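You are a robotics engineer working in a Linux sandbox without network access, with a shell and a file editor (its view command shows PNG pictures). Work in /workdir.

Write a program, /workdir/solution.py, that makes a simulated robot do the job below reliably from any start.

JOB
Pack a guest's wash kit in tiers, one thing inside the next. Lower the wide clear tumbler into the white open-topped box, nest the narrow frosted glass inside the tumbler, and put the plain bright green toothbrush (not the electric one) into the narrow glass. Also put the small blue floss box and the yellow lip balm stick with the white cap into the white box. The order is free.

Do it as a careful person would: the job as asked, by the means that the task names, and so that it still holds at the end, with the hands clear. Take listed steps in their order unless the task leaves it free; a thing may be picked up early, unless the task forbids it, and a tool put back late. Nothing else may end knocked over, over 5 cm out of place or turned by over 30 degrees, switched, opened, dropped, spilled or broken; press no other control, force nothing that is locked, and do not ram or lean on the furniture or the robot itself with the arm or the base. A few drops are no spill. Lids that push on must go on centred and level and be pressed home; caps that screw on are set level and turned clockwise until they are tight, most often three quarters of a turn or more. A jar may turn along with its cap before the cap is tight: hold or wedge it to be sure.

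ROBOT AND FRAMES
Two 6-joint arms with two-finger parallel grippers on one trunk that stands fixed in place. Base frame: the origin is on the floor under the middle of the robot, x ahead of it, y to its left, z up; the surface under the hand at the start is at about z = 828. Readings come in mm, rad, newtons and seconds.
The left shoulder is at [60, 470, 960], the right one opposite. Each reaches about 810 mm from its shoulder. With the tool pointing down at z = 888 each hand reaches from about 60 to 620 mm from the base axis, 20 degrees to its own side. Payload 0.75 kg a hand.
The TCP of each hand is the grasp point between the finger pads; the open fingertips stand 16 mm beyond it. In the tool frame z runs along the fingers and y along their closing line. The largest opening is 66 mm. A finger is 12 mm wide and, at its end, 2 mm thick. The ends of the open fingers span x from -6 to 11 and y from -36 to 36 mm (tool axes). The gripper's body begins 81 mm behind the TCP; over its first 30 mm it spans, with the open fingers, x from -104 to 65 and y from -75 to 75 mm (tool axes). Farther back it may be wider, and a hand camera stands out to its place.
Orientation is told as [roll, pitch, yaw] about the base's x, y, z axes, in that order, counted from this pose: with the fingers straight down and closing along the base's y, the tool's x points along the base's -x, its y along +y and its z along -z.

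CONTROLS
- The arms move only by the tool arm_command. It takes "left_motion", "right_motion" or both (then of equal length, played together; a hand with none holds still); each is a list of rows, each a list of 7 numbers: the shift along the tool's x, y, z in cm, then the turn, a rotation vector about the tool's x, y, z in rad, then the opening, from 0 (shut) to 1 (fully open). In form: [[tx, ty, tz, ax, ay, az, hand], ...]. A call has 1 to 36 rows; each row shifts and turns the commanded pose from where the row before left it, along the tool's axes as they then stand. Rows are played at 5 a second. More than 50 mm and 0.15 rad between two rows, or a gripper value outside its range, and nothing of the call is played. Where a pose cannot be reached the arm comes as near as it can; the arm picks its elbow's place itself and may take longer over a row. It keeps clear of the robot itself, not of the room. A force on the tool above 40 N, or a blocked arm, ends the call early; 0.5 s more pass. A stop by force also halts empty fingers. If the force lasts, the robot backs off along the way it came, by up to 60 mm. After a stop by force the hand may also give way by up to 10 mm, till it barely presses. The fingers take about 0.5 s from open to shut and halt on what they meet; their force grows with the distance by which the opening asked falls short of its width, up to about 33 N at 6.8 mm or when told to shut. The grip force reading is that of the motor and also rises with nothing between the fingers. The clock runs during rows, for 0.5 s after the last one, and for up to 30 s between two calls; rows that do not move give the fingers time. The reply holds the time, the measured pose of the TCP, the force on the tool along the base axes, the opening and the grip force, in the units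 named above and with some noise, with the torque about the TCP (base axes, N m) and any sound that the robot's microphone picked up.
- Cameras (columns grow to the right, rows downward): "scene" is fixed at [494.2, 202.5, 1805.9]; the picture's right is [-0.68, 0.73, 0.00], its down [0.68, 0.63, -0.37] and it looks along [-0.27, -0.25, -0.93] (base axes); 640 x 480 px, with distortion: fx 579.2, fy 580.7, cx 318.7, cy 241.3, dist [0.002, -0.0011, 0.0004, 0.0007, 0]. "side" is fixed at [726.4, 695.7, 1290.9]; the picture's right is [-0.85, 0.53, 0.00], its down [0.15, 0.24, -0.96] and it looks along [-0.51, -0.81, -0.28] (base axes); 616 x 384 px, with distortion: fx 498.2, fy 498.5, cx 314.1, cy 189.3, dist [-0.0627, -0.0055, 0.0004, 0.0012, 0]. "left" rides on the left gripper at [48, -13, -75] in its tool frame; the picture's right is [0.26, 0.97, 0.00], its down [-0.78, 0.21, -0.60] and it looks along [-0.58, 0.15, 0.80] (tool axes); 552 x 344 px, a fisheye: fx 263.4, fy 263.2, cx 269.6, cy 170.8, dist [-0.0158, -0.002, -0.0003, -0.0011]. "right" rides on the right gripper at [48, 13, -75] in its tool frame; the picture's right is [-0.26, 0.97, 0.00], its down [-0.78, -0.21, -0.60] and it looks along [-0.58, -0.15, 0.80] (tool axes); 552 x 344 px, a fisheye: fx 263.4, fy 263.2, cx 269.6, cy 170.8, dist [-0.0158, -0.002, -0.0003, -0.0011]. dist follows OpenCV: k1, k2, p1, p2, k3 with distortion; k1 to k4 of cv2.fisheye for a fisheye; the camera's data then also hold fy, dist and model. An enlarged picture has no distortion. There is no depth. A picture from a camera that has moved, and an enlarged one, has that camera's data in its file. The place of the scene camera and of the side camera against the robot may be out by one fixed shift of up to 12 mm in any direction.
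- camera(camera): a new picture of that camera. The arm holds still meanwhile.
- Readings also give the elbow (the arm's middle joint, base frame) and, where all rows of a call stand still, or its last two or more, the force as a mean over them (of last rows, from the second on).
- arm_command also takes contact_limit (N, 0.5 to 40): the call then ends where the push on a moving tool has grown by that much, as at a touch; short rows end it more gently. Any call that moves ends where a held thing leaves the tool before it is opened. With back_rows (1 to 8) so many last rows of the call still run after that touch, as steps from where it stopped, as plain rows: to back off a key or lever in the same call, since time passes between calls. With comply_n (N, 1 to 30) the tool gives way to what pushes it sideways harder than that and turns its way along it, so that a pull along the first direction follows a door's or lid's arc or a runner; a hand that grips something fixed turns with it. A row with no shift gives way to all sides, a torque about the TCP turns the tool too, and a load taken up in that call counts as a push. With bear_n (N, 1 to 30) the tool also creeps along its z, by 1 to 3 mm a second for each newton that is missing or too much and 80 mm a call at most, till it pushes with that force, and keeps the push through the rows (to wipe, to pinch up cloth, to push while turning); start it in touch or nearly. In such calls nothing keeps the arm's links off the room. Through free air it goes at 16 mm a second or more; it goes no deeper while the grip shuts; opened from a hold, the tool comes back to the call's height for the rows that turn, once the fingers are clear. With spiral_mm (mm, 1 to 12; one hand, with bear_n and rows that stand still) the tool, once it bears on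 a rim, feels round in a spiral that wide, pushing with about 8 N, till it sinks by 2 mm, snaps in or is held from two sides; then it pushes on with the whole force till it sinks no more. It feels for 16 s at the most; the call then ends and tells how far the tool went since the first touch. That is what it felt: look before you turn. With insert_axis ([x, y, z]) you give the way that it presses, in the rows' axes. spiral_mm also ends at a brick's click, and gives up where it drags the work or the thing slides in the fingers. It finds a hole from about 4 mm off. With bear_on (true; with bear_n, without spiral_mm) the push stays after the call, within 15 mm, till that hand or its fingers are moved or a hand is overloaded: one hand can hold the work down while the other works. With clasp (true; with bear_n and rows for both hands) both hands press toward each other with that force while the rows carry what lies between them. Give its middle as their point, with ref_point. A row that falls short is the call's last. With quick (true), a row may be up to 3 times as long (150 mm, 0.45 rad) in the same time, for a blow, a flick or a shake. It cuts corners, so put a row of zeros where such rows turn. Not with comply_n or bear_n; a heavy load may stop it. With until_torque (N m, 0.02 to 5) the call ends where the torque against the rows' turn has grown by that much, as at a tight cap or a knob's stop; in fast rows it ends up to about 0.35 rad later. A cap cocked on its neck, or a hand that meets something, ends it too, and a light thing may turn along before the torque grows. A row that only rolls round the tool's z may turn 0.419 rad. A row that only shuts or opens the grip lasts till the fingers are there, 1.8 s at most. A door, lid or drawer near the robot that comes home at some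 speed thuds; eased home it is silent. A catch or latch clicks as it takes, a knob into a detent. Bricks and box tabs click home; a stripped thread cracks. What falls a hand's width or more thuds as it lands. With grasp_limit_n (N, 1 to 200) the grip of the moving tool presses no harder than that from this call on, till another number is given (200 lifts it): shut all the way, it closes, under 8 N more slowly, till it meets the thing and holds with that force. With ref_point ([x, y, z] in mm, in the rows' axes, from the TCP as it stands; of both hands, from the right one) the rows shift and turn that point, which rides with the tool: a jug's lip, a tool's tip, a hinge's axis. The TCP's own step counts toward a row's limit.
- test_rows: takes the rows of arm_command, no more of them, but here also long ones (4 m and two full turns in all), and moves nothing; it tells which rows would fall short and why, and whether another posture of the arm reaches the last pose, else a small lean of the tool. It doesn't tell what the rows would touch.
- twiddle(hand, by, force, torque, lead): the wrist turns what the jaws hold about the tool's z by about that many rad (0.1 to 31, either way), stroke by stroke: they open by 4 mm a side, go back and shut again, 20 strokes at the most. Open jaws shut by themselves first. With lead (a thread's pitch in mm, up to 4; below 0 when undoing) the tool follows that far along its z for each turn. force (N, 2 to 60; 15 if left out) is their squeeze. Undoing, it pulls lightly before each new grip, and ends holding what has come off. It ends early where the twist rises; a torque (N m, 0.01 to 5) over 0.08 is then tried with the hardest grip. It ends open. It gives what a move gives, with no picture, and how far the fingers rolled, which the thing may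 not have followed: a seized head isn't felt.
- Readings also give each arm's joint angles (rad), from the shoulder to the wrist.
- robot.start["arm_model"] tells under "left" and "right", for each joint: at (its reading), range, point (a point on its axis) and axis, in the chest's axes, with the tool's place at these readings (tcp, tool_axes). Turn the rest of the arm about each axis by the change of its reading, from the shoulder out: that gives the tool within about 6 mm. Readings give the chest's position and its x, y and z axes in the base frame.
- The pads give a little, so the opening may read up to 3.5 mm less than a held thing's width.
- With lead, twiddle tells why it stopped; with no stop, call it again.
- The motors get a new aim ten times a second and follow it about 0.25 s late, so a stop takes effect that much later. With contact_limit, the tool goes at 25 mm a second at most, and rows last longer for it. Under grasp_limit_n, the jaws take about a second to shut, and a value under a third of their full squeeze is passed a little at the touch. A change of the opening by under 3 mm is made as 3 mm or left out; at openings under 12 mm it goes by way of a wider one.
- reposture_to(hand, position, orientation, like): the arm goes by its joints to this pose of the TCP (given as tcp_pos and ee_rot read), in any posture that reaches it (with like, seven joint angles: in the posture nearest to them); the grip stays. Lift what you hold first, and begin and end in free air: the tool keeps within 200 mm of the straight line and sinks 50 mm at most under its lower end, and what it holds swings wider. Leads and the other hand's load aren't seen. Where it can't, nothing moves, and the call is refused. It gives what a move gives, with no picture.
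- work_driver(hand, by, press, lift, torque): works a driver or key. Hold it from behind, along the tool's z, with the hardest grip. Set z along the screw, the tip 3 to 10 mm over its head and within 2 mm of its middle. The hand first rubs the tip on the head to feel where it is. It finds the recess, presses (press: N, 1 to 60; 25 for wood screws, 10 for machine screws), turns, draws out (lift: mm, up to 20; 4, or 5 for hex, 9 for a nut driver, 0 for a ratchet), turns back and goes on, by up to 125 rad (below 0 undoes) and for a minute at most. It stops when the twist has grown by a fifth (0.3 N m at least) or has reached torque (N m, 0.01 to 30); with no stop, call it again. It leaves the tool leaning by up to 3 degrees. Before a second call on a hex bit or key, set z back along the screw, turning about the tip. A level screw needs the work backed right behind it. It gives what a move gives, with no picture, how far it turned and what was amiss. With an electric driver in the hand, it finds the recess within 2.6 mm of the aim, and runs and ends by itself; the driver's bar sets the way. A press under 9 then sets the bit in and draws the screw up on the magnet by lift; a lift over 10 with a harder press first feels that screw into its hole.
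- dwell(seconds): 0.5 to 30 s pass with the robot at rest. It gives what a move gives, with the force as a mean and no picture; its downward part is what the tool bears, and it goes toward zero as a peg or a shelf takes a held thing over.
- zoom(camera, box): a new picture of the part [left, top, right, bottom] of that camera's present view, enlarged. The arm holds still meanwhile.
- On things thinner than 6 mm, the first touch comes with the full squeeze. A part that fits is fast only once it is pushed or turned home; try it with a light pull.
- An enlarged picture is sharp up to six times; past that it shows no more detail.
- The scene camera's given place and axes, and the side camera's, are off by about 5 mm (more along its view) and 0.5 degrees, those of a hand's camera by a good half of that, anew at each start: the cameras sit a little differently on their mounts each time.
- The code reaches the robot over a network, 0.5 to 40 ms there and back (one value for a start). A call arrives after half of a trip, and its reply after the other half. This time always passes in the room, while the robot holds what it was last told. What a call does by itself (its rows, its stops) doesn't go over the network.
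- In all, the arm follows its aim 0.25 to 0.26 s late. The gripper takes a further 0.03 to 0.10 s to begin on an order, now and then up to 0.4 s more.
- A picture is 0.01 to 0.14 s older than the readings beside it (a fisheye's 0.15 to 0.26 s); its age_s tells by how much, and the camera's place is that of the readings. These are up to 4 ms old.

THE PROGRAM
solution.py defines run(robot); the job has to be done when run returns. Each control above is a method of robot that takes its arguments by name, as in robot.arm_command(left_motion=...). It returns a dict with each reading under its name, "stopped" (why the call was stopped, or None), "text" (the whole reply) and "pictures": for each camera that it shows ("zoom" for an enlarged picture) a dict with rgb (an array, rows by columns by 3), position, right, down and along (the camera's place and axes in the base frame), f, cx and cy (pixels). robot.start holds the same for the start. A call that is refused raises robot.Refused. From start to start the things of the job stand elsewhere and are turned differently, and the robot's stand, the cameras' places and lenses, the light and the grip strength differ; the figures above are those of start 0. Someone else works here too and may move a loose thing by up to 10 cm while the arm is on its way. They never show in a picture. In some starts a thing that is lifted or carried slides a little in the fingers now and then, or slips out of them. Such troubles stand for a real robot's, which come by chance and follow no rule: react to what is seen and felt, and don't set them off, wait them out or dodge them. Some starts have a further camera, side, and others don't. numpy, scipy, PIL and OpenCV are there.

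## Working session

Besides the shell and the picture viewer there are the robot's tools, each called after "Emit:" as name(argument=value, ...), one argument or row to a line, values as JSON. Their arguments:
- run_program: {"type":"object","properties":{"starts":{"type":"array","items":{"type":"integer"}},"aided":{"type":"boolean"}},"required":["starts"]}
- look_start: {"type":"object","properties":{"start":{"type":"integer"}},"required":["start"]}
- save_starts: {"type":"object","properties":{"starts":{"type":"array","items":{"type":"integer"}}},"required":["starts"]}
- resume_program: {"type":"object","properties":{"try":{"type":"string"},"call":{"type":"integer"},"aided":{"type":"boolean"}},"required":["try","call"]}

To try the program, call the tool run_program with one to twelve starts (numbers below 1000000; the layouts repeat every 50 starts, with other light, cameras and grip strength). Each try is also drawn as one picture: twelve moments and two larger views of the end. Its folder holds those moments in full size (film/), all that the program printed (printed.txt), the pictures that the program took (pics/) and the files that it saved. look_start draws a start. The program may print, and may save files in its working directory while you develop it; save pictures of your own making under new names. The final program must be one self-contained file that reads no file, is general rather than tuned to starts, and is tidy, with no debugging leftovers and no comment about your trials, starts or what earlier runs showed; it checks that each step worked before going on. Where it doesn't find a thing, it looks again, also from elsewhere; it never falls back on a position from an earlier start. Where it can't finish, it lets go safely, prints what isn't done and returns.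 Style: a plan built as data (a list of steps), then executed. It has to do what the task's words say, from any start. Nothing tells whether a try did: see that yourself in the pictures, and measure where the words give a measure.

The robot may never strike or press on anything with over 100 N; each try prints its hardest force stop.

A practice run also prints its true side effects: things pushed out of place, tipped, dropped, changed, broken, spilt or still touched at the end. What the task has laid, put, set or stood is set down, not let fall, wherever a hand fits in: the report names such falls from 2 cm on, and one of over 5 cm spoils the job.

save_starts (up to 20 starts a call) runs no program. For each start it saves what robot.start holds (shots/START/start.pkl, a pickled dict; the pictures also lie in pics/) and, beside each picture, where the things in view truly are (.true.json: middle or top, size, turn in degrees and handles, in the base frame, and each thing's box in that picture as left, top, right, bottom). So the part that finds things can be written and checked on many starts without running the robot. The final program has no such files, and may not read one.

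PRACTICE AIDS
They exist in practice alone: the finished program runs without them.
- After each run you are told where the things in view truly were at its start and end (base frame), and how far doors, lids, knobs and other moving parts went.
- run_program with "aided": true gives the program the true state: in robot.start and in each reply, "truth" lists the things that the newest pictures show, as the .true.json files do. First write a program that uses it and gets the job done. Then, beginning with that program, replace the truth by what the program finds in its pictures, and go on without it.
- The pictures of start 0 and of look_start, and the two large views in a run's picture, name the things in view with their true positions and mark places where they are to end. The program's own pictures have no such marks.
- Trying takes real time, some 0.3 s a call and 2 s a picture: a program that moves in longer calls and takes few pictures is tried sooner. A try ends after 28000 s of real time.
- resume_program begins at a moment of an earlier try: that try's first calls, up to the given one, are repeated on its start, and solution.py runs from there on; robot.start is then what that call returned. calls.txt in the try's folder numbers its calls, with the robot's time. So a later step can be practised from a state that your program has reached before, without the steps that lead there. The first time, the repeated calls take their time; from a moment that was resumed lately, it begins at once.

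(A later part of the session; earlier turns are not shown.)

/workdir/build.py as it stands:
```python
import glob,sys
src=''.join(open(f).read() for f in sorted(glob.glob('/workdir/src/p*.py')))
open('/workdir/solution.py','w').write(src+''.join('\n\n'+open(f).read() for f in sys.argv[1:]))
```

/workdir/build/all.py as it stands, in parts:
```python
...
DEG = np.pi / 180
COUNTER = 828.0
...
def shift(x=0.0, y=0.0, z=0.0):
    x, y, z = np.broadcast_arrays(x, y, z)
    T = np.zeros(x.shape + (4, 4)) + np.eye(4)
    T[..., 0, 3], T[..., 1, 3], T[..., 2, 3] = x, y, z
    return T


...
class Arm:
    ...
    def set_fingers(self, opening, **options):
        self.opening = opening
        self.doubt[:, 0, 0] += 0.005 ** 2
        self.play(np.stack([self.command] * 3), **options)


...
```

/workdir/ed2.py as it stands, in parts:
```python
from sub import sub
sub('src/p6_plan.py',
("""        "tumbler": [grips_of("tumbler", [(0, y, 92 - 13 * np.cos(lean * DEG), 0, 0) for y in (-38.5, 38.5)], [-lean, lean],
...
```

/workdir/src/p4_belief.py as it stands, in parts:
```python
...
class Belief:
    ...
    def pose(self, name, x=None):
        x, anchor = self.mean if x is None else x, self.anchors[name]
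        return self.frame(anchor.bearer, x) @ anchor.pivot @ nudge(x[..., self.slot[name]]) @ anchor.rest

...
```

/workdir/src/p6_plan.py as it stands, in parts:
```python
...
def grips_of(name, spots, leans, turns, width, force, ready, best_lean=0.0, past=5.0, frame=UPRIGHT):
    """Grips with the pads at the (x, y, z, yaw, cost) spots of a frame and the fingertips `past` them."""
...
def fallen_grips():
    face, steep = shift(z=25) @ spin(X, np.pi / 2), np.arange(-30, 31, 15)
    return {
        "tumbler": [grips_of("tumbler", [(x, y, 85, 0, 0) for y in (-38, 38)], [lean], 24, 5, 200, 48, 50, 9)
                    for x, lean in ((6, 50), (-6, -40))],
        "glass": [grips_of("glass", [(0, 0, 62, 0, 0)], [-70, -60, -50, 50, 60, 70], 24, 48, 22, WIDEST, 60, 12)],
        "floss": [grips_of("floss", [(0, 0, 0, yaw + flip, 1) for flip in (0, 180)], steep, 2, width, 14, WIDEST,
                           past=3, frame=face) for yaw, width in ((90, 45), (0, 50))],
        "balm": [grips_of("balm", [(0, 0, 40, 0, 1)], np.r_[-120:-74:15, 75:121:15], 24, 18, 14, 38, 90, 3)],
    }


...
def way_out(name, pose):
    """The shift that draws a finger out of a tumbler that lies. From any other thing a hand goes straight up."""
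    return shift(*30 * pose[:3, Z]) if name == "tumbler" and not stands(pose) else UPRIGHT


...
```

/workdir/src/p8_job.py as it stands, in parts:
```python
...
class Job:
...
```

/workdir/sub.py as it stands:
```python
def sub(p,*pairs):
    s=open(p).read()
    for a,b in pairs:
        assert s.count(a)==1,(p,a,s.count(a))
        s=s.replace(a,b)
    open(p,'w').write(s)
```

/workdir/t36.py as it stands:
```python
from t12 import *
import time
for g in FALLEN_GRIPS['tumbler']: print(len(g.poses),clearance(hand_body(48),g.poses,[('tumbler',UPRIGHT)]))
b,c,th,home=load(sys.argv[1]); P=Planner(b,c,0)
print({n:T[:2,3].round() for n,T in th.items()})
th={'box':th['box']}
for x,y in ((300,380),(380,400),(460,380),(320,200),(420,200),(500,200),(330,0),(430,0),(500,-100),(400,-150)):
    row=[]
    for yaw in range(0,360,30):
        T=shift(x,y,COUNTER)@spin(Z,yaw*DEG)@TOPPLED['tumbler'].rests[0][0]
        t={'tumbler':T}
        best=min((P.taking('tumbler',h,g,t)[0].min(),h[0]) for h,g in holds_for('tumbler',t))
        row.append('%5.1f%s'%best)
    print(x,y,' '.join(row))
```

Emit:
run_program(
  starts=[1,2,3,4,5,6],
  aided=true,
)

```text
start 1: the program ran to its end; ended at 199 s after 108 calls; force stops 0; side effects: none; picture: runs/046_start1/film.png
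truly, at the start (base frame, mm): rinsing cup middle [491.0, 191.0, 874.0], turned -144.0 degrees; brush box middle [444.0, 19.0, 890.0], turned -171.0 degrees; toothbrush glass middle [541.0, -140.0, 881.0], turned 34.0 degrees; toothbrush middle [334.0, -70.0, 833.0], turned -90.0 degrees; floss box middle [324.0, 104.0, 853.0], turned 10.0 degrees; lip balm middle [380.0, -160.0, 856.0], turned -90.0 degrees; lip balm cap middle [380.0, -160.0, 881.0], turned -90.0 degrees
truly, at the end (base frame, mm): rinsing cup middle [342.0, 356.0, 874.0], turned -99.0 degrees; brush box middle [444.0, 19.0, 890.0], turned -171.0 degrees; toothbrush glass middle [541.0, -140.0, 881.0], turned 34.0 degrees; toothbrush middle [334.0, -70.0, 833.0], turned -90.0 degrees; floss box middle [324.0, 104.0, 853.0], turned 10.0 degrees; lip balm middle [380.0, -160.0, 856.0], turned -90.0 degrees; ultraviolet box start button middle [563.0, 340.0, 861.0], slid to -0.0 (shut 0.0, open 3.0); ultraviolet box middle [616.0, 420.0, 853.0], turned -90.0 degrees; ultraviolet box lid middle [634.0, 420.0, 885.0], turned to -0.0 degrees (shut 0.0, open 100.0); cleaning sponge middle [600.0, 190.0, 843.0]; soap dispenser pump middle [688.0, 220.0, 988.0], slid to -0.0 (shut 0.0, open 14.0); soap dispenser middle [700.0, 220.0, 895.0], turned -90.0 degrees; battery tester test button middle [596.0, 616.0, 851.0], slid to -0.0 (shut 0.0, open 3.0); top right bench drawer middle [500.0, 557.0, 682.0], slid to 0.0 (shut 0.0, open 380.0); battery tester middle [630.0, 620.0, 848.0], turned -84.0 degrees; basin plug middle [700.0, 120.0, 841.0], turned -90.0 degrees
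truly, parts that move: ultraviolet box lid turns from 0 (shut) to 100 (open) degrees: -0 at the start, -0 to -0 on the way, -0 at the end; soap dispenser pump slides from 0 (shut) to 14 (open) mm: -0 at the start, -0 to -0 on the way, -0 at the end; ultraviolet box start button slides from 0 (shut) to 3 (open) mm: -0 at the start, -0 to -0 on the way, -0 at the end; battery tester test button slides from 0 (shut) to 3 (open) mm: -0 at the start, -0 to -0 on the way, -0 at the end; top vanity drawer slides from 0 (shut) to 350 (open) mm: 0 at the start, 0 to 0 on the way, 0 at the end; middle vanity drawer slides from 0 (shut) to 350 (open) mm: 0 at the start, 0 to 0 on the way, 0 at the end; top right bench drawer slides from 0 (shut) to 380 (open) mm: 0 at the start, 0 to 0 on the way, 0 at the end
[69] Trouble: laid

start 2: the program ran to its end; ended at 292 s after 181 calls; force stops 0; side effects: brush box was pushed out of place; picture: runs/046_start2/film.png
truly, at the start (base frame, mm): rinsing cup middle [484.0, 103.0, 874.0], turned -48.0 degrees; brush box middle [472.0, -55.0, 890.0], turned 49.0 degrees; toothbrush glass middle [547.0, -195.0, 881.0], turned 126.0 degrees; toothbrush middle [334.0, -170.0, 833.0], turned -90.0 degrees; floss box middle [294.0, 94.0, 853.0], turned 154.0 degrees; lip balm middle [380.0, -260.0, 856.0], turned -90.0 degrees; lip balm cap middle [380.0, -260.0, 881.0], turned -90.0 degrees; ultraviolet box start button middle [563.0, 240.0, 861.0], slid to -0.0 (shut 0.0, open 3.0); cleaning sponge middle [600.0, 90.0, 843.0]; soap dispenser pump middle [688.0, 120.0, 988.0], slid to -0.0 (shut 0.0, open 14.0)
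truly, at the end (base frame, mm): rinsing cup middle [418.0, 4.0, 874.0], turned -55.0 degrees; brush box middle [478.0, -314.0, 890.0], turned -26.0 degrees; toothbrush glass middle [618.0, -235.0, 881.0], turned 81.0 degrees; toothbrush middle [334.0, -170.0, 833.0], turned -90.0 degrees; floss box middle [294.0, 94.0, 853.0], turned 154.0 degrees; lip balm middle [380.0, -260.0, 856.0], turned -90.0 degrees; cleaning sponge middle [600.0, 90.0, 843.0]; ultraviolet box start button middle [563.0, 240.0, 861.0], slid to -0.0 (shut 0.0, open 3.0); soap dispenser pump middle [688.0, 120.0, 988.0], slid to -0.0 (shut 0.0, open 14.0); soap dispenser middle [700.0, 120.0, 895.0], turned -90.0 degrees; lip balm cap middle [380.0, -260.0, 881.0], turned -90.0 degrees; basin plug middle [700.0, 20.0, 841.0], turned -90.0 degrees; soap bar middle [720.0, -100.0, 841.0], turned -70.0 degrees; ultraviolet box middle [616.0, 320.0, 853.0], turned -90.0 degrees; ultraviolet box lid middle [634.0, 320.0, 885.0], turned to -0.0 degrees (shut 0.0, open 100.0)
truly, parts that move: ultraviolet box start button slides from 0 (shut) to 3 (open) mm: -0 at the start, -0 to -0 on the way, -0 at the end; soap dispenser pump slides from 0 (shut) to 14 (open) mm: -0 at the start, -0 to -0 on the way, -0 at the end; battery tester test button slides from 0 (shut) to 3 (open) mm: -0 at the start, -0 to -0 on the way, -0 at the end; ultraviolet box lid turns from 0 (shut) to 100 (open) degrees: -0 at the start, -0 to -0 on the way, -0 at the end; battery charger power switch turns from 0 (shut) to 12 (open) degrees: -0 at the start, -0 to -0 on the way, -0 at the end
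[65] Trouble: laid

start 3: the program ran to its end; ended at 456 s after 293 calls; force stops 0; side effects: none; picture: runs/046_start3/film.png
truly, at the start (base frame, mm): rinsing cup middle [367.0, 171.0, 874.0], turned -68.0 degrees; brush box middle [508.0, 31.0, 890.0], turned 160.0 degrees; toothbrush glass middle [462.0, -151.0, 881.0], turned 166.0 degrees; toothbrush middle [334.0, -70.0, 833.0], turned -90.0 degrees; floss box middle [370.0, 87.0, 853.0], turned 3.0 degrees; lip balm middle [380.0, -160.0, 856.0], turned -90.0 degrees; lip balm cap middle [380.0, -160.0, 881.0], turned -90.0 degrees; cleaning sponge middle [600.0, 190.0, 843.0]
truly, at the end (base frame, mm): rinsing cup middle [428.0, 224.0, 866.0], turned 99.0 degrees; brush box middle [509.0, 34.0, 890.0], turned 160.0 degrees; toothbrush glass middle [462.0, -151.0, 881.0], turned 166.0 degrees; toothbrush middle [334.0, -70.0, 833.0], turned -90.0 degrees; floss box middle [555.0, 41.0, 857.0], turned -22.0 degrees; lip balm middle [535.0, 25.0, 860.0], turned -26.0 degrees; ultraviolet box start button middle [563.0, 340.0, 861.0], slid to -0.0 (shut 0.0, open 3.0); ultraviolet box lid middle [634.0, 420.0, 885.0], turned to -0.0 degrees (shut 0.0, open 100.0); ultraviolet box middle [616.0, 420.0, 853.0], turned -90.0 degrees
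truly, parts that move: ultraviolet box start button slides from 0 (shut) to 3 (open) mm: -0 at the start, -0 to -0 on the way, -0 at the end; ultraviolet box lid turns from 0 (shut) to 100 (open) degrees: -0 at the start, -0 to -0 on the way, -0 at the end; soap dispenser pump slides from 0 (shut) to 14 (open) mm: -0 at the start, -0 to -0 on the way, -0 at the end; battery tester test button slides from 0 (shut) to 3 (open) mm: -0 at the start, -0 to -0 on the way, -0 at the end; battery charger power switch turns from 0 (shut) to 12 (open) degrees: -0 at the start, -0 to -0 on the way, -0 at the end
[71] Trouble: laid
[293] Not done: put the tumbler into the white box; put the narrow glass into the tumbler; put the toothbrush into the narrow glass

start 4: the program ran to its end; ended at 246 s after 154 calls; force stops 0; side effects: brush box was pushed out of place; picture: runs/046_start4/film.png
truly, at the start (base frame, mm): rinsing cup middle [330.0, 58.0, 874.0], turned 25.0 degrees; brush box middle [517.0, -13.0, 890.0], turned -130.0 degrees; toothbrush glass middle [417.0, -289.0, 881.0], turned 118.0 degrees; toothbrush middle [284.0, -120.0, 833.0], turned -90.0 degrees; floss box middle [286.0, -27.0, 853.0], turned 142.0 degrees; lip balm middle [330.0, -210.0, 856.0], turned -90.0 degrees; lip balm cap middle [330.0, -210.0, 881.0], turned -90.0 degrees; ultraviolet box lid middle [584.0, 370.0, 885.0], turned to -0.0 degrees (shut 0.0, open 100.0); battery tester test button middle [546.0, 566.0, 851.0], slid to -0.0 (shut 0.0, open 3.0); ultraviolet box middle [566.0, 370.0, 853.0], turned -90.0 degrees; ultraviolet box start button middle [513.0, 290.0, 861.0], slid to -0.0 (shut 0.0, open 3.0); rechargeable battery middle [530.0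, 650.0, 853.0], turned -80.0 degrees; battery tester middle [580.0, 570.0, 848.0], turned -84.0 degrees; rechargeable battery middle [550.0, 685.0, 853.0], turned -80.0 degrees; soap dispenser pump middle [638.0, 170.0, 988.0], slid to -0.0 (shut 0.0, open 14.0)
truly, at the end (base frame, mm): rinsing cup middle [440.0, 374.0, 874.0], turned 167.0 degrees; brush box middle [460.0, 19.0, 890.0], turned -100.0 degrees; toothbrush glass middle [417.0, -289.0, 881.0], turned 118.0 degrees; toothbrush middle [284.0, -120.0, 833.0], turned -90.0 degrees; floss box middle [286.0, -27.0, 853.0], turned 142.0 degrees; lip balm middle [330.0, -210.0, 856.0], turned -90.0 degrees; ultraviolet box start button middle [513.0, 290.0, 861.0], slid to -0.0 (shut 0.0, open 3.0); ultraviolet box middle [566.0, 370.0, 853.0], turned -90.0 degrees; ultraviolet box lid middle [584.0, 370.0, 885.0], turned to -0.0 degrees (shut 0.0, open 100.0); battery tester test button middle [546.0, 566.0, 851.0], slid to -0.0 (shut 0.0, open 3.0); battery tester middle [580.0, 570.0, 848.0], turned -84.0 degrees; rechargeable battery middle [530.0, 650.0, 853.0], turned -80.0 degrees; cleaning sponge middle [550.0, 140.0, 843.0]; soap dispenser pump middle [638.0, 170.0, 988.0], slid to -0.0 (shut 0.0, open 14.0); soap dispenser middle [650.0, 170.0, 895.0], turned -90.0 degrees; rechargeable battery middle [550.0, 685.0, 853.0], turned -80.0 degrees
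truly, parts that move: ultraviolet box lid turns from 0 (shut) to 100 (open) degrees: -0 at the start, -0 to -0 on the way, -0 at the end; battery tester test button slides from 0 (shut) to 3 (open) mm: -0 at the start, -0 to -0 on the way, -0 at the end; ultraviolet box start button slides from 0 (shut) to 3 (open) mm: -0 at the start, -0 to -0 on the way, -0 at the end; soap dispenser pump slides from 0 (shut) to 14 (open) mm: -0 at the start, -0 to -0 on the way, -0 at the end; basin tap lever turns from 0 (shut) to 26 (open) degrees: -0 at the start, -0 to -0 on the way, -0 at the end; battery charger power switch turns from 0 (shut) to 12 (open) degrees: -0 at the start, -0 to -0 on the way, -0 at the end
[75] Trouble: laid

start 5: the program ran to its end; ended at 217 s after 127 calls; force stops 0; side effects: none; picture: runs/046_start5/film.png
truly, at the start (base frame, mm): rinsing cup middle [336.0, -18.0, 874.0], turned 70.0 degrees; brush box middle [553.0, 3.0, 890.0], turned -166.0 degrees; toothbrush glass middle [573.0, -166.0, 881.0], turned 110.0 degrees; toothbrush middle [334.0, -120.0, 833.0], turned -90.0 degrees; floss box middle [380.0, 163.0, 853.0], turned -132.0 degrees; lip balm middle [380.0, -210.0, 856.0], turned -90.0 degrees; lip balm cap middle [380.0, -210.0, 881.0], turned -90.0 degrees; cleaning sponge middle [600.0, 140.0, 843.0]; soap dispenser pump middle [688.0, 170.0, 988.0], slid to -0.0 (shut 0.0, open 14.0)
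truly, at the end (base frame, mm): rinsing cup middle [399.0, 20.0, 874.0], turned 90.0 degrees; brush box middle [553.0, 3.0, 890.0], turned -166.0 degrees; toothbrush glass middle [574.0, -167.0, 881.0], turned 114.0 degrees; toothbrush middle [334.0, -120.0, 833.0], turned -90.0 degrees; floss box middle [380.0, 163.0, 853.0], turned -132.0 degrees; lip balm middle [380.0, -210.0, 856.0], turned -90.0 degrees; lip balm cap middle [380.0, -210.0, 881.0], turned -90.0 degrees; cleaning sponge middle [600.0, 140.0, 843.0]; ultraviolet box start button middle [563.0, 290.0, 861.0], slid to -0.0 (shut 0.0, open 3.0); soap dispenser pump middle [688.0, 170.0, 988.0], slid to -0.0 (shut 0.0, open 14.0); basin plug middle [700.0, 70.0, 841.0], turned -90.0 degrees; soap dispenser middle [700.0, 170.0, 895.0], turned -90.0 degrees; soap bar middle [720.0, -50.0, 841.0], turned -70.0 degrees; battery tester test button middle [596.0, 566.0, 851.0], slid to -0.0 (shut 0.0, open 3.0); rechargeable battery middle [580.0, 650.0, 853.0], turned -80.0 degrees; ultraviolet box lid middle [634.0, 370.0, 885.0], turned to -0.0 degrees (shut 0.0, open 100.0)
truly, parts that move: soap dispenser pump slides from 0 (shut) to 14 (open) mm: -0 at the start, -0 to -0 on the way, -0 at the end; ultraviolet box start button slides from 0 (shut) to 3 (open) mm: -0 at the start, -0 to -0 on the way, -0 at the end; ultraviolet box lid turns from 0 (shut) to 100 (open) degrees: -0 at the start, -0 to -0 on the way, -0 at the end; battery tester test button slides from 0 (shut) to 3 (open) mm: -0 at the start, -0 to -0 on the way, -0 at the end
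[73] Trouble: laid

start 6: the program ran to its end; ended at 261 s after 153 calls; force stops 0; side effects: brush box was pushed out of place; picture: runs/046_start6/film.png
truly, at the start (base frame, mm): rinsing cup middle [445.0, 155.0, 874.0], turned 76.0 degrees; brush box middle [613.0, -21.0, 890.0], turned 78.0 degrees; toothbrush glass middle [500.0, -253.0, 881.0], turned 10.0 degrees; toothbrush middle [384.0, -120.0, 833.0], turned -90.0 degrees; floss box middle [367.0, 129.0, 853.0], turned -78.0 degrees; lip balm middle [430.0, -210.0, 856.0], turned -90.0 degrees; lip balm cap middle [430.0, -210.0, 881.0], turned -90.0 degrees
truly, at the end (base frame, mm): rinsing cup middle [524.0, 481.0, 874.0], turned 135.0 degrees; brush box middle [460.0, 46.0, 890.0], turned 93.0 degrees; toothbrush glass middle [500.0, -253.0, 881.0], turned 10.0 degrees; toothbrush middle [384.0, -120.0, 833.0], turned -90.0 degrees; floss box middle [367.0, 129.0, 853.0], turned -78.0 degrees; lip balm middle [430.0, -210.0, 856.0], turned -90.0 degrees; battery tester test button middle [646.0, 566.0, 851.0], slid to -0.0 (shut 0.0, open 3.0); ultraviolet box middle [666.0, 370.0, 853.0], turned -90.0 degrees; ultraviolet box lid middle [684.0, 370.0, 885.0], turned to -0.0 degrees (shut 0.0, open 100.0); ultraviolet box start button middle [613.0, 290.0, 861.0], slid to -0.0 (shut 0.0, open 3.0); battery tester middle [680.0, 570.0, 848.0], turned -84.0 degrees; rechargeable battery middle [630.0, 650.0, 853.0], turned -80.0 degrees; rechargeable battery middle [650.0, 685.0, 853.0], turned -80.0 degrees; cleaning sponge middle [650.0, 140.0, 843.0]; soap dispenser pump middle [738.0, 170.0, 988.0], slid to -0.0 (shut 0.0, open 14.0); lip balm cap middle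 [430.0, -210.0, 881.0], turned -90.0 degrees
truly, parts that move: ultraviolet box start button slides from 0 (shut) to 3 (open) mm: -0 at the start, -0 to -0 on the way, -0 at the end; soap dispenser pump slides from 0 (shut) to 14 (open) mm: -0 at the start, -0 to -0 on the way, -0 at the end; ultraviolet box lid turns from 0 (shut) to 100 (open) degrees: -0 at the start, -0 to -0 on the way, -0 at the end; battery tester test button slides from 0 (shut) to 3 (open) mm: -0 at the start, -0 to -0 on the way, -0 at the end
[70] Trouble: laid
```

```bash
cd /workdir; for s in 1 2 3 4 5 6; do echo == $s; sed -n '/Trouble: laid/,$p' runs/046_start$s/log.txt | grep -E ">>|fingers|PICK|LETGO|STOP" | sed "s/'name': 'rinsing cup', //;s/'size[^]]*], //;s/, 'foot.*//" | cut -c1-170; done; python3 build.py dbg.py
```

```text
== 1
[69 110s] >> Trouble: laid
[74 122s] >> Plan: set the tumbler aside; bring the white box within reach; put the tumbler into the white box; put the floss box into the white box; move the lip balm to
[74 122s] >> BELIEF [425.2 193.1 865.7] [-83.5 -54.9   4.9] {'centre': [425.0, 190.0, 866.0], 'yaw': 117.0, 'tilt': 87
[74 122s] PICK tumbler left lean 40 cost 7.6 from [463.6 218.4 863.5] to [340. 360. 828.]
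[76 150s]   fingers 48 -> 47.6
[89 169s]   fingers 0 -> 4.8
[105 196s] LETGO tumbler [342.4 359.2 829.6]
[106 197s]   fingers 48 -> 48.2
[108 199s] >> STOOD [341.1 358.6 828. ] {'centre': [342.0, 356.0, 874.0], 'yaw': -99.0, 'tilt': 0
== 2
[65 102s] >> Trouble: laid
[70 114s]   fingers 66.0 -> 66.0
[74 127s] >> Plan: set the narrow glass aside; bring the white box within reach; move the tumbler to where it is easier to take; put the tumbler into the white box; move 
[74 127s] PICK glass right lean 30 cost 2.9 from [ 550.6 -200.   828. ] to [ 620. -240.  828.]
[76 158s]   fingers 66.0 -> 66.0
[87 173s]   fingers 0 -> 45.6
[101 190s] LETGO glass [ 623.7 -239.6  828.6]
[102 192s]   fingers 66.0 -> 66.0
[104 194s] PICK box right lean 30 cost 2.8 from [476.2 -59.4 828. ] to [ 480. -320.  828.]
[106 197s]   fingers 25 -> 25.2
[122 212s]   fingers 0 -> 3.6
[135 229s] LETGO box [ 484.1 -316.4  827.1]
[136 231s]   fingers 25 -> 24.4
[139 233s] >> BELIEF [445.4 139.  865.7] [48.6 87.2  4.9] {'centre': [440.0, 142.0, 866.0], 'yaw': -28.0, 'tilt': 87
[139 233s] PICK tumbler left lean 40 cost 3.6 from [423.   98.9 863.5] to [420.   0. 828.]
[142 240s]   fingers 48 -> 48.0
[159 264s]   fingers 0 -> 5.4
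[178 289s] LETGO tumbler [422.5  -2.  826.8]
[179 290s]   fingers 48 -> 47.6
[181 292s] >> STOOD [421.7   0.3 828. ] {'centre': [418.0, 4.0, 874.0], 'yaw': -55.0, 'tilt': 0
== 3
[71 110s] >> Trouble: laid
[75 118s] >> Plan: bring the white box within reach; put the floss box into the white box; move the lip balm to where it is easier to take; put the lip balm into the whit
[75 118s] PICK box left lean 30 cost 21.5 from [500.6  37.1 828. ] to [380. 380. 828.]
[77 152s]   fingers 25 -> 24.4
[90 166s]   fingers 0 -> 3.6
[103 183s] LETGO box [381.5 377.3 828.6]
[104 185s]   fingers 25 -> 24.6
[107 187s] PICK floss left lean 0 cost 6.9 from [363.   93.8 828. ] to [406.2 339.1 841. ]
[109 188s]   fingers 44 -> 43.6
[121 207s]   fingers 0 -> 16.9
[152 259s] LETGO floss [408.2 339.3 837.3]
[153 260s]   fingers 24 -> 23.9
[155 264s] PICK balm right lean 30 cost 2.4 from [ 372.7 -153.7  828. ] to [400.  20. 828.]
[159 273s]   fingers 44 -> 43.9
[170 293s]   fingers 0 -> 16.4
[192 313s] LETGO balm [402.7  23.3 827.4]
[193 314s]   fingers 44 -> 44.2
[195 316s] PICK balm left lean 20 cost 4.4 from [402.5  21.6 828. ] to [383.3 350.6 832. ]
[199 331s]   fingers 44 -> 43.9
[210 348s]   fingers 0 -> 17.3
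[241 381s] LETGO balm [386.5 347.7 830.4]
[242 382s]   fingers 24 -> 24.4
[247 385s] PICK box left lean 30 cost 21.4 from [379.2 377.9 828. ] to [498.7  39.4 828. ]
[249 388s]   fingers 25 -> 24.4
[259 396s]   fingers 0 -> 3.6
[273 415s] LETGO box [503.2  41.4 826.9]
[274 416s]   fingers 25 -> 24.6
[286 425s] >> Plan: 
[293 425s] >> Not done: put the tumbler into the white box; put the narrow glass into the tumbler; put the toothbrush into the narrow glass
== 4
[75 110s] >> Trouble: laid
[80 121s] >> Plan: move the white box to where it is easier to take; set the tumbler aside; bring the white box within reach; put the tumbler into the white box; put the 
[80 121s] PICK box right lean 40 cost 2.7 from [520.8 -11.7 828. ] to [460.  20. 828.]
[82 156s]   fingers 25 -> 25.3
[97 173s]   fingers 0 -> 3.5
[108 185s] LETGO box [464.9  26.1 831.1]
[109 186s]   fingers 25 -> 25.4
[112 188s] >> BELIEF [362.   98.7 865.7] [27.3 96.1  4.9] {'centre': [359.0, 97.0, 866.0], 'yaw': 166.0, 'tilt': 87
[112 188s] PICK tumbler left lean 50 cost 6.4 from [349.5  54.5 863.5] to [440. 380. 828.]
[116 198s]   fingers 48 -> 47.7
[133 220s]   fingers 0 -> 5.6
[151 243s] LETGO tumbler [442.6 378.4 831.7]
[152 244s]   fingers 48 -> 47.8
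[154 246s] >> STOOD [442.9 377.  828. ] {'centre': [440.0, 374.0, 874.0], 'yaw': 167.0, 'tilt': 0
== 5
[73 115s] >> Trouble: laid
[77 123s] >> Plan: set the tumbler aside; set the narrow glass aside; bring the white box within reach; put the tumbler into the white box; move the floss box to where it
[77 123s] >> BELIEF [ 454.3 -187.1  865.7] [ 82.5 -56.3   4.9] {'centre': [450.0, -193.0, 866.0], 'yaw': 50.0, 'tilt': 87
[77 123s] PICK tumbler right lean 50 cost 7.7 from [ 416.3 -161.2  863.5] to [400.  20. 828.]
[79 156s]   fingers 48 -> 48.4
[99 180s]   fingers 0 -> 5.7
[124 213s] LETGO tumbler [401.6  22.5 829.7]
[125 215s]   fingers 48 -> 47.8
[127 217s] >> STOOD [402.8  25.6 828. ] {'centre': [399.0, 20.0, 874.0], 'yaw': 90.0, 'tilt': 0
== 6
[70 116s] >> Trouble: laid
[75 130s] >> Plan: move the white box to where it is easier to take; set the tumbler aside; bring the white box within reach; put the tumbler into the white box; put the 
[75 130s] PICK box right lean 50 cost 10.2 from [614.5 -26.2 828. ] to [460.  40. 828.]
[77 150s]   fingers 25 -> 25.0
[93 170s]   fingers 0 -> 3.5
[107 183s] LETGO box [460.4  40.5 828.7]
[108 185s]   fingers 25 -> 25.6
[111 187s] >> BELIEF [463.6 205.4 865.7] [-75.2  65.7   4.9] {'centre': [464.0, 210.0, 866.0], 'yaw': 46.0, 'tilt': 87
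[111 187s] PICK tumbler left lean 50 cost 5.9 from [498.2 175.2 863.5] to [520. 480. 828.]
[115 197s]   fingers 48 -> 47.7
[132 223s]   fingers 0 -> 6.4
[150 257s] LETGO tumbler [521.9 480.1 830.5]
[151 259s]   fingers 48 -> 48.0
[153 261s] >> STOOD [523.  476.8 828. ] {'centre': [524.0, 481.0, 874.0], 'yaw': 135.0, 'tilt': 0
```

```bash
cd /workdir; cat > ex3.py <<'E'
_init=Job.__init__
def _init2(s,r):
    _init(s,r); s.belief.last['tumbler']=shift(440,340,COUNTER+17); s.arms['left'].set_fingers(20)
Job.__init__=_init2
E
python3 build.py dbg.py ex3.py
```

```text
(no output)
```

Emit:
resume_program(
  try="043_start47",
  call=112,
)

```text
start 47: the program ran to its end; ended at 652 s after 263 calls; force stops 0; side effects: brush box was pushed out of place; picture: runs/047_start47/film.png
truly, at the start (base frame, mm): rinsing cup middle [461.0, 146.0, 874.0], turned 84.0 degrees; brush box middle [574.0, -14.0, 890.0], turned 108.0 degrees; toothbrush glass middle [480.0, -170.0, 881.0], turned -161.0 degrees; toothbrush middle [334.0, -120.0, 833.0], turned -90.0 degrees; floss box middle [313.0, 54.0, 853.0], turned 75.0 degrees; lip balm middle [380.0, -210.0, 856.0], turned -90.0 degrees; lip balm cap middle [380.0, -210.0, 881.0], turned -90.0 degrees; cleaning sponge middle [600.0, 140.0, 843.0]; soap dispenser pump middle [688.0, 170.0, 988.0], slid to -0.0 (shut 0.0, open 14.0)
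truly, at the end (base frame, mm): rinsing cup middle [424.0, 390.0, 866.0], turned -81.0 degrees; brush box middle [401.0, 179.0, 890.0], turned 169.0 degrees; toothbrush glass middle [480.0, -170.0, 881.0], turned -161.0 degrees; toothbrush middle [334.0, -120.0, 833.0], turned -90.0 degrees; floss box middle [356.0, 167.0, 857.0], turned 170.0 degrees; lip balm middle [353.0, 187.0, 860.0], turned -103.0 degrees; lip balm cap middle [353.0, 187.0, 885.0], turned -103.0 degrees; ultraviolet box start button middle [563.0, 290.0, 861.0], slid to -0.0 (shut 0.0, open 3.0); ultraviolet box lid middle [634.0, 370.0, 885.0], turned to -0.0 degrees (shut 0.0, open 100.0); rechargeable battery middle [580.0, 650.0, 853.0], turned -80.0 degrees; ultraviolet box middle [616.0, 370.0, 853.0], turned -90.0 degrees
truly, parts that move: soap dispenser pump slides from 0 (shut) to 14 (open) mm: -0 at the start, -0 to -0 on the way, -0 at the end; battery tester test button slides from 0 (shut) to 3 (open) mm: -0 at the start, -0 to -0 on the way, -0 at the end; ultraviolet box start button slides from 0 (shut) to 3 (open) mm: -0 at the start, -0 to -0 on the way, -0 at the end; ultraviolet box lid turns from 0 (shut) to 100 (open) degrees: -0 at the start, -0 to -0 on the way, -0 at the end
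[64] Trouble: the left arm stopped in row 23 (left hand): the held thing left the tool; the commanded pose is now the measured one
[261] Not done: put the tumbler into the white box; put the narrow glass into the tumbler; put the toothbrush into the narrow glass
```

```bash
cd /workdir; python3 build.py; R=$(ls -d runs/* | tail -1); echo $R; head -90 $R/log.txt | cut -c1-200
```

```text
runs/047_start47
[1 210s]   fingers 20 -> 19.9
[3 210s]   fit s box:1.0/0.98 jump 6.9 
[8 210s]   fit s gla:1.0/0.88 jump 0.3 
[10 210s]   fit s flo:1.0/0.89 jump 0.8 
[12 210s]   fit s bal:1.0/0.83 jump 0.8 
[14 210s]   fit s bru:1.0/0.79 jump 1.4 
[15 217s]   fingers 66.0 -> 65.9
[18 226s]   fit l box:0.7/0.89 bal:0.5/0.86 bru:0.3/0.60? jump 16.2 
[18 226s]   fit l tum:1.0/0.70 jump 2.0 
[18 226s]   fit l tum:1.0/0.41? jump 0.0 
[19 226s]   fit s tum:0.7/0.84 jump 2.6 
[23 243s]   fit l box:0.6/1.00 tum:0.9/0.70 jump 7.8 
[26 252s]   fit l box:1.0/1.00 tum:0.9/0.57 gla:0.7/0.34! jump 2.0 
[28 256s]   fit l box:0.8/0.96 tum:0.4/0.69 flo:1.0/0.85 bal:1.0/0.92 bru:0.6/0.97 jump 3.1 
[30 261s]   fit l box:0.7/1.00 gla:1.0/0.40? flo:0.7/0.88 bal:1.0/0.96 bru:0.6/0.21! jump 2.6 
[32 267s]   fit l box:0.5/1.00 tum:1.0/0.75 flo:1.0/0.74 bru:0.7/0.84 jump 1.5 
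[35 273s]   fit r box:0.4/0.56 tum:0.3/0.41? gla:1.0/0.84 bal:1.0/0.96 bru:1.0/0.93 jump 20.0 
[37 277s]   fit r box:0.6/1.00 tum:0.8/0.67 gla:1.0/0.66 flo:1.0/0.94 bru:1.0/0.98 jump 5.8 
[38 282s]   force [-27.0, -15.6, -17.4] bend 0.628
[39 282s]   fit r box:1.0/0.88 tum:0.4/0.62 gla:1.0/0.91 flo:1.0/0.75 bal:1.0/0.74 bru:1.0/0.92 jump 1.6 
[41 288s]   fit r box:0.3/0.88 flo:1.0/0.76 bal:0.4/0.65? bru:0.8/0.93 jump 2.8 
[42 291s] >> Plan: move the tumbler to where it is easier to take; put the tumbler into the white box; put the floss box into the white box; move the lip balm to where it is easier to take; put the li
[42 291s] PICK tumbler left lean 50 cost 1.5 from [410.  374.  863.5] to [400. 320. 828.]
[44 322s]   fingers 48 -> 47.9
[47 333s]   fit l box:0.4/0.94 tum:1.0/0.81 flo:0.3/0.25? bru:0.4/0.82 jump 1.4 
[49 335s]   fit l box:0.4/0.83 tum:1.0/0.84 flo:0.4/0.19? bru:0.4/0.50? jump 0.6 
[50 336s]   settle [ 0.6 -0.8 -0.2] 0.5
[51 336s]   fit l box:0.4/0.83 tum:1.0/0.84 flo:0.4/0.35? bru:0.4/0.50? jump 0.3 
[53 339s]   lower [ 0.4 -0.3  0.3] F [3.1, 1.5, 4.9]
[54 340s]   settle [ 1.2  0.2 -0.7] 0.3
[55 340s]   fit l box:0.5/0.55? tum:0.7/0.91 flo:0.3/0.33? bru:0.4/0.68 jump 3.3 
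[56 341s]   settle [0.9 0.6 0.5] 0.4
[58 345s]   settle [-0.1 -0.4 -0.5] 0.4
[59 346s]   fingers 0 -> 5.0
[61 348s]   fit l box:0.6/0.36? tum:0.4/0.71? bru:0.2/0.93? jump 0.0  held [377.5 406.6 880.3] tilt 86.6
[62 348s]   fit s tum:0.8/0.87 jump 5.9  held [373.4 403.8 877.5] tilt 84.8
[62 348s] PLACE move the tumbler to where it is easier to take
[64 358s] STOP stopped in row 23 (left hand): the held thing left the tool; the commanded pose is now the measured one [388.5, 388.5, 944.1] w 0.0
[64 358s] >> Trouble: the left arm stopped in row 23 (left hand): the held thing left the tool; the commanded pose is now the measured one
[65 360s]   fingers 15 -> 14.9
[74 374s]   fingers 66.0 -> 65.9
[77 383s]   fit l box:0.8/1.00 gla:1.0/0.38? bal:1.0/0.84 bru:0.4/0.25? jump 1.6 
[79 386s]   fit l box:0.8/1.00 gla:1.0/0.63 flo:1.0/0.70 bal:1.0/0.90 bru:0.8/0.85 jump 1.4 
[82 395s]   fit l box:1.0/1.00 gla:0.8/0.29! jump 0.7 
[82 395s]   fit l tum:1.0/0.79 jump 1.3 
[82 395s]   fit l tum:1.0/0.76 jump 5.3 
[83 395s]   fit s tum:0.6/0.84 jump 0.7 
[84 400s] >> Plan: put the floss box into the white box; move the lip balm to where it is easier to take; put the lip balm into the white box
[84 400s] PICK floss left lean 0 cost 7.0 from [311.2  58.4 828. ] to [352.8 171.7 841. ]
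[86 400s]   fit s tum:0.6/0.78 jump 0.1 
[87 431s]   fingers 44 -> 44.1
[90 439s]   fit l gla:0.6/0.68 flo:1.0/0.98 bal:1.0/0.94 bru:0.8/0.69 jump 0.7 
[92 441s]   fit l flo:1.0/0.80 bal:1.0/0.52? bru:0.7/0.74 jump 0.6 
[96 445s]   settle [-0.6 -0.7  0.9] 0.3
[97 445s]   fit l flo:1.0/0.76 bal:1.0/0.67 bru:0.7/0.59 jump 1.0 
[99 448s]   lower [ 1.3 -0.3  2.1] F [1.7, -1.5, 5.6]
[100 449s]   settle [ 1.   0.3 -0.2] 0.2
[101 452s]   fingers 0 -> 17.0
[103 453s]   fit l flo:0.9/0.75 bru:0.6/0.64 jump 1.2  held [311.2  60.9 869.9] tilt 1.2
[103 453s] PLACE put the floss box into the white box
[103 453s]   low until [311.   59.8 897.2] of [ 355.2  180.2 1026.6]
[106 462s]   fit l box:0.6/1.00 tum:0.3/0.76 flo:1.0/0.79 bru:0.5/0.81 jump 0.6  held [ 338.   125.4 1024.6] tilt 5.1
[107 462s]   fit s box:0.9/0.98 jump 0.3 
[110 467s]   fit s tum:0.6/0.88 jump 0.1 
[111 467s]   fit l box:0.8/0.90 tum:1.0/0.64 gla:1.0/0.67 flo:1.0/0.71 bal:1.0/0.88 bru:0.7/0.85 jump 0.6  held [ 353.9  176.6 1001.4] tilt 10.2
[112 467s]   fit s box:0.7/0.95 jump 0.3 
[114 470s]   settle [-0.2  0.2  0.3] 0.2
[115 470s]   fit l box:0.8/0.90 tum:1.0/0.67 gla:1.0/0.38? flo:1.0/0.77 bal:1.0/0.92 bru:0.7/0.81 jump 0.3  held [352.9 176.5 994.2] tilt 10.0
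[116 470s]   fit s box:0.7/0.98 jump 0.2 
[117 471s]   settle [ 0.1 -0.2 -0.1] 0.1
[120 475s]   lower [-0.7  0.   1. ] F [1.2, -2.3, 6.9]
[122 477s]   settle [-0.6 -0.3  0.7] 0.2
[126 483s]   lower [-0.6  0.4  0.4] F [2.0, -1.2, 7.0]
[130 488s]   lower [1.2 0.5 4.1] F [3.8, -1.5, 14.1]
[130 488s] LETGO floss [354.1 172.  837.1]
[131 490s]   fingers 24 -> 24.1
[133 493s]   fit l box:0.8/0.90 tum:0.8/0.83 gla:1.0/0.22! flo:0.4/0.91 bal:0.7/0.80 bru:0.7/0.91 jump 1.2 
[134 493s]   fit s gla:1.0/0.91 jump 0.2 
[134 493s] PICK balm right lean 40 cost 2.7 from [ 378.3 -206.5  828. ] to [400.  60. 828.]
[137 499s]   fit s tum:0.6/0.78 jump 0.1 
[138 500s]   fingers 44 -> 44.1
[140 505s]   fit r gla:1.0/0.80 jump 1.6 
[141 505s]   fit s bal:1.0/0.80 jump 0.1 
[143 507s]   fit r gla:0.5/0.38? bal:0.8/0.97 jump 2.1 
[145 510s]   settle [ 0.1 -0.8 -0.1] 0.4
[146 510s]   fit r bal:0.8/0.92 jump 0.6 
[148 513s]   lower [0.2 0.6 2. ] F [1.2, 3.6, 6.1]
[151 516s]   settle [ 0.1 -0.  -0.8] 0.2
[152 519s]   fingers 0 -> 17.2
[154 520s]   fit r gla:0.2/0.44? bal:0.9/0.65 jump 1.4  held [ 376.9 -207.9  883.6] tilt 0.9
```

```bash
cd /workdir; cat > ed5.py <<'E'
from sub import sub
sub('src/p6_plan.py',
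("""        "tumbler": [grips_of("tumbler", [(x, y, 85, 0, 0) for y in (-38, 38)], [lean], 24, 5, 200, 48, 50, 9)
                    for x, lean in ((6, 50), (-6, -40))],
""","""        "tumbler": [grips_of("tumbler", [(6 * np.sign(lean), y, 92 - depth / 2, 0, (24 - depth) / 4) for y in (-38, 38)],
                             [lean], 24, 5, 200, 48, abs(lean), depth / 2 / np.cos(lean * DEG))
                    for lean, depth in ((30, 24), (40, 20), (50, 13), (58, 8), (-30, 21), (-40, 14))],
"""),
("shift(*30 * pose[:3, Z])","shift(*34 * pose[:3, Z])"))
E
python3 ed5.py; python3 build.py; python3 t36.py runs/042_start132/plan030.pkl
```

```text
2 [13.19 13.19]
2 [8.17 8.17]
2 [5.51 5.51]
2 [3.06 3.06]
2 [10.16 10.16]
2 [7.46 7.46]
{'box': array([446., -23.]), 'tumbler': array([452., 154.]), 'glass': array([ 479., -345.]), 'floss': array([348., 111.]), 'balm': array([ 385., -210.]), 'brush': array([ 430., -115.])}
300 380   3.0l   1.2l   0.9l   0.9l   1.8l   6.2l   4.3l   1.2l   1.0l   0.9l   1.1l   1.9l
380 400   infl   2.5l   0.9l   1.0l   1.0l   2.6l   3.4l   1.0l   1.0l   0.8l   1.5l   8.1l
460 380   infl   infl   1.9l   1.1l   0.8l   1.8l   2.1l   0.9l   1.0l   0.9l   3.6l   infl
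320 200   2.3l   1.9l   1.1l   0.9l   2.2l   2.1l   0.9l   1.0l   0.9l   1.3l   2.8r   3.6l
420 200  10.9l   infl   1.9l   0.8l   1.6l   3.4l   0.9l   1.0l   0.9l   1.9l   7.3l  48.7l
500 200   infl   infl   infl   1.6l   1.2l   3.4l   1.0l   1.0l   0.9l   3.9l   infl   infl
330 0   4.9l   1.0l   1.1l   1.1l   3.4l   1.0r   1.1l   1.0l   3.4r   1.0r   1.1r   1.0r
430 0   infl  11.0l   1.6l   0.9l   1.9l   1.4l   1.3l   1.5l   1.8r   0.9r   1.1r   3.8r
500 -100   infl   infl  11.1l   2.0l   1.6l   1.2r   0.9r   2.1r   1.7r   1.5r   1.4r   4.4r
400 -150   4.2r   8.3l   2.8l   1.5l   0.9r   1.1r   0.9r   2.3r   2.0r   2.2r   1.6r   1.2r
```

```bash
cd /workdir && ls && wc -l src/*.py solution.py && grep -n "FALLEN_GRIPS" -A14 src/*.py | head -80
```

```text
build
build.py
common.py
dbg.py
dev.py
e1.py
e2.py
e3.py
e4.py
e5.py
e6.py
e6b.py
ed1.py
ed2.py
ed3.py
ed4.py
ed5.py
ex1.py
ex2.py
ex3.py
exp.py
final_043.py
fit2.py
fit3.py
inj.py
inj2.py
inj3.py
mont.py
pics
pnp.py
runs
shots
solution.py
src
src_011
src_012
src_014
src_016
src_017
src_027
src_039
src_042
src_043
start0
sub.py
summ.py
t1.py
t10.py
t11.py
t12.py
t13.py
t14.py
t15.py
t16.py
t17.py
t18.py
t19.py
t2.py
t20.py
t21.py
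t22.py
t23.py
t24.py
t25.py
t26.py
t27.py
t28.py
t29.py
t3.py
t30.py
t31.py
t32.py
t33.py
t34.py
t35.py
t36.py
t37.py
t38.py
t39.py
t4.py
t40.py
t41.py
t42.py
t43.py
t5.py
t6.py
t7.py
t8.py
t9.py
tab.py
tipfit.py
v
xlib.py
xv.py
   150 src/p1_geometry.py
   167 src/p2_things.py
   178 src/p3_vision.py
   238 src/p4_belief.py
   163 src/p5_room.py
   492 src/p6_plan.py
   143 src/p7_arm.py
   552 src/p8_job.py
  2083 solution.py
  4166 total
src/p6_plan.py:68:GRIPS, FALLEN_GRIPS = usual_grips(), fallen_grips()
src/p6_plan.py-69-
src/p6_plan.py-70-
src/p6_plan.py-71-def holds_for(name, things):
src/p6_plan.py-72-    """Each hand with each set of grips that may suit a thing as it rests."""
src/p6_plan.py:73:    fallen = [] if stands(things[name]) else FALLEN_GRIPS.get(name, [])
src/p6_plan.py-74-    return itertools.product(HANDS, fallen if fallen and name == "tumbler" else GRIPS[name] + fallen)
src/p6_plan.py-75-
src/p6_plan.py-76-
src/p6_plan.py-77-@dataclass
src/p6_plan.py-78-class Step:
src/p6_plan.py-79-    """Set a thing down at one of the targets, given in its holder's frame or, without a holder, on the counter."""
src/p6_plan.py-80-    name: str
src/p6_plan.py-81-    holder: str
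src/p6_plan.py-82-    targets: np.ndarray
src/p6_plan.py-83-    costs: np.ndarray
src/p6_plan.py-84-    words: str
src/p6_plan.py-85-
src/p6_plan.py-86-    def poses(self, things):
src/p6_plan.py-87-        return things[self.holder] @ self.targets if self.holder else self.targets
```

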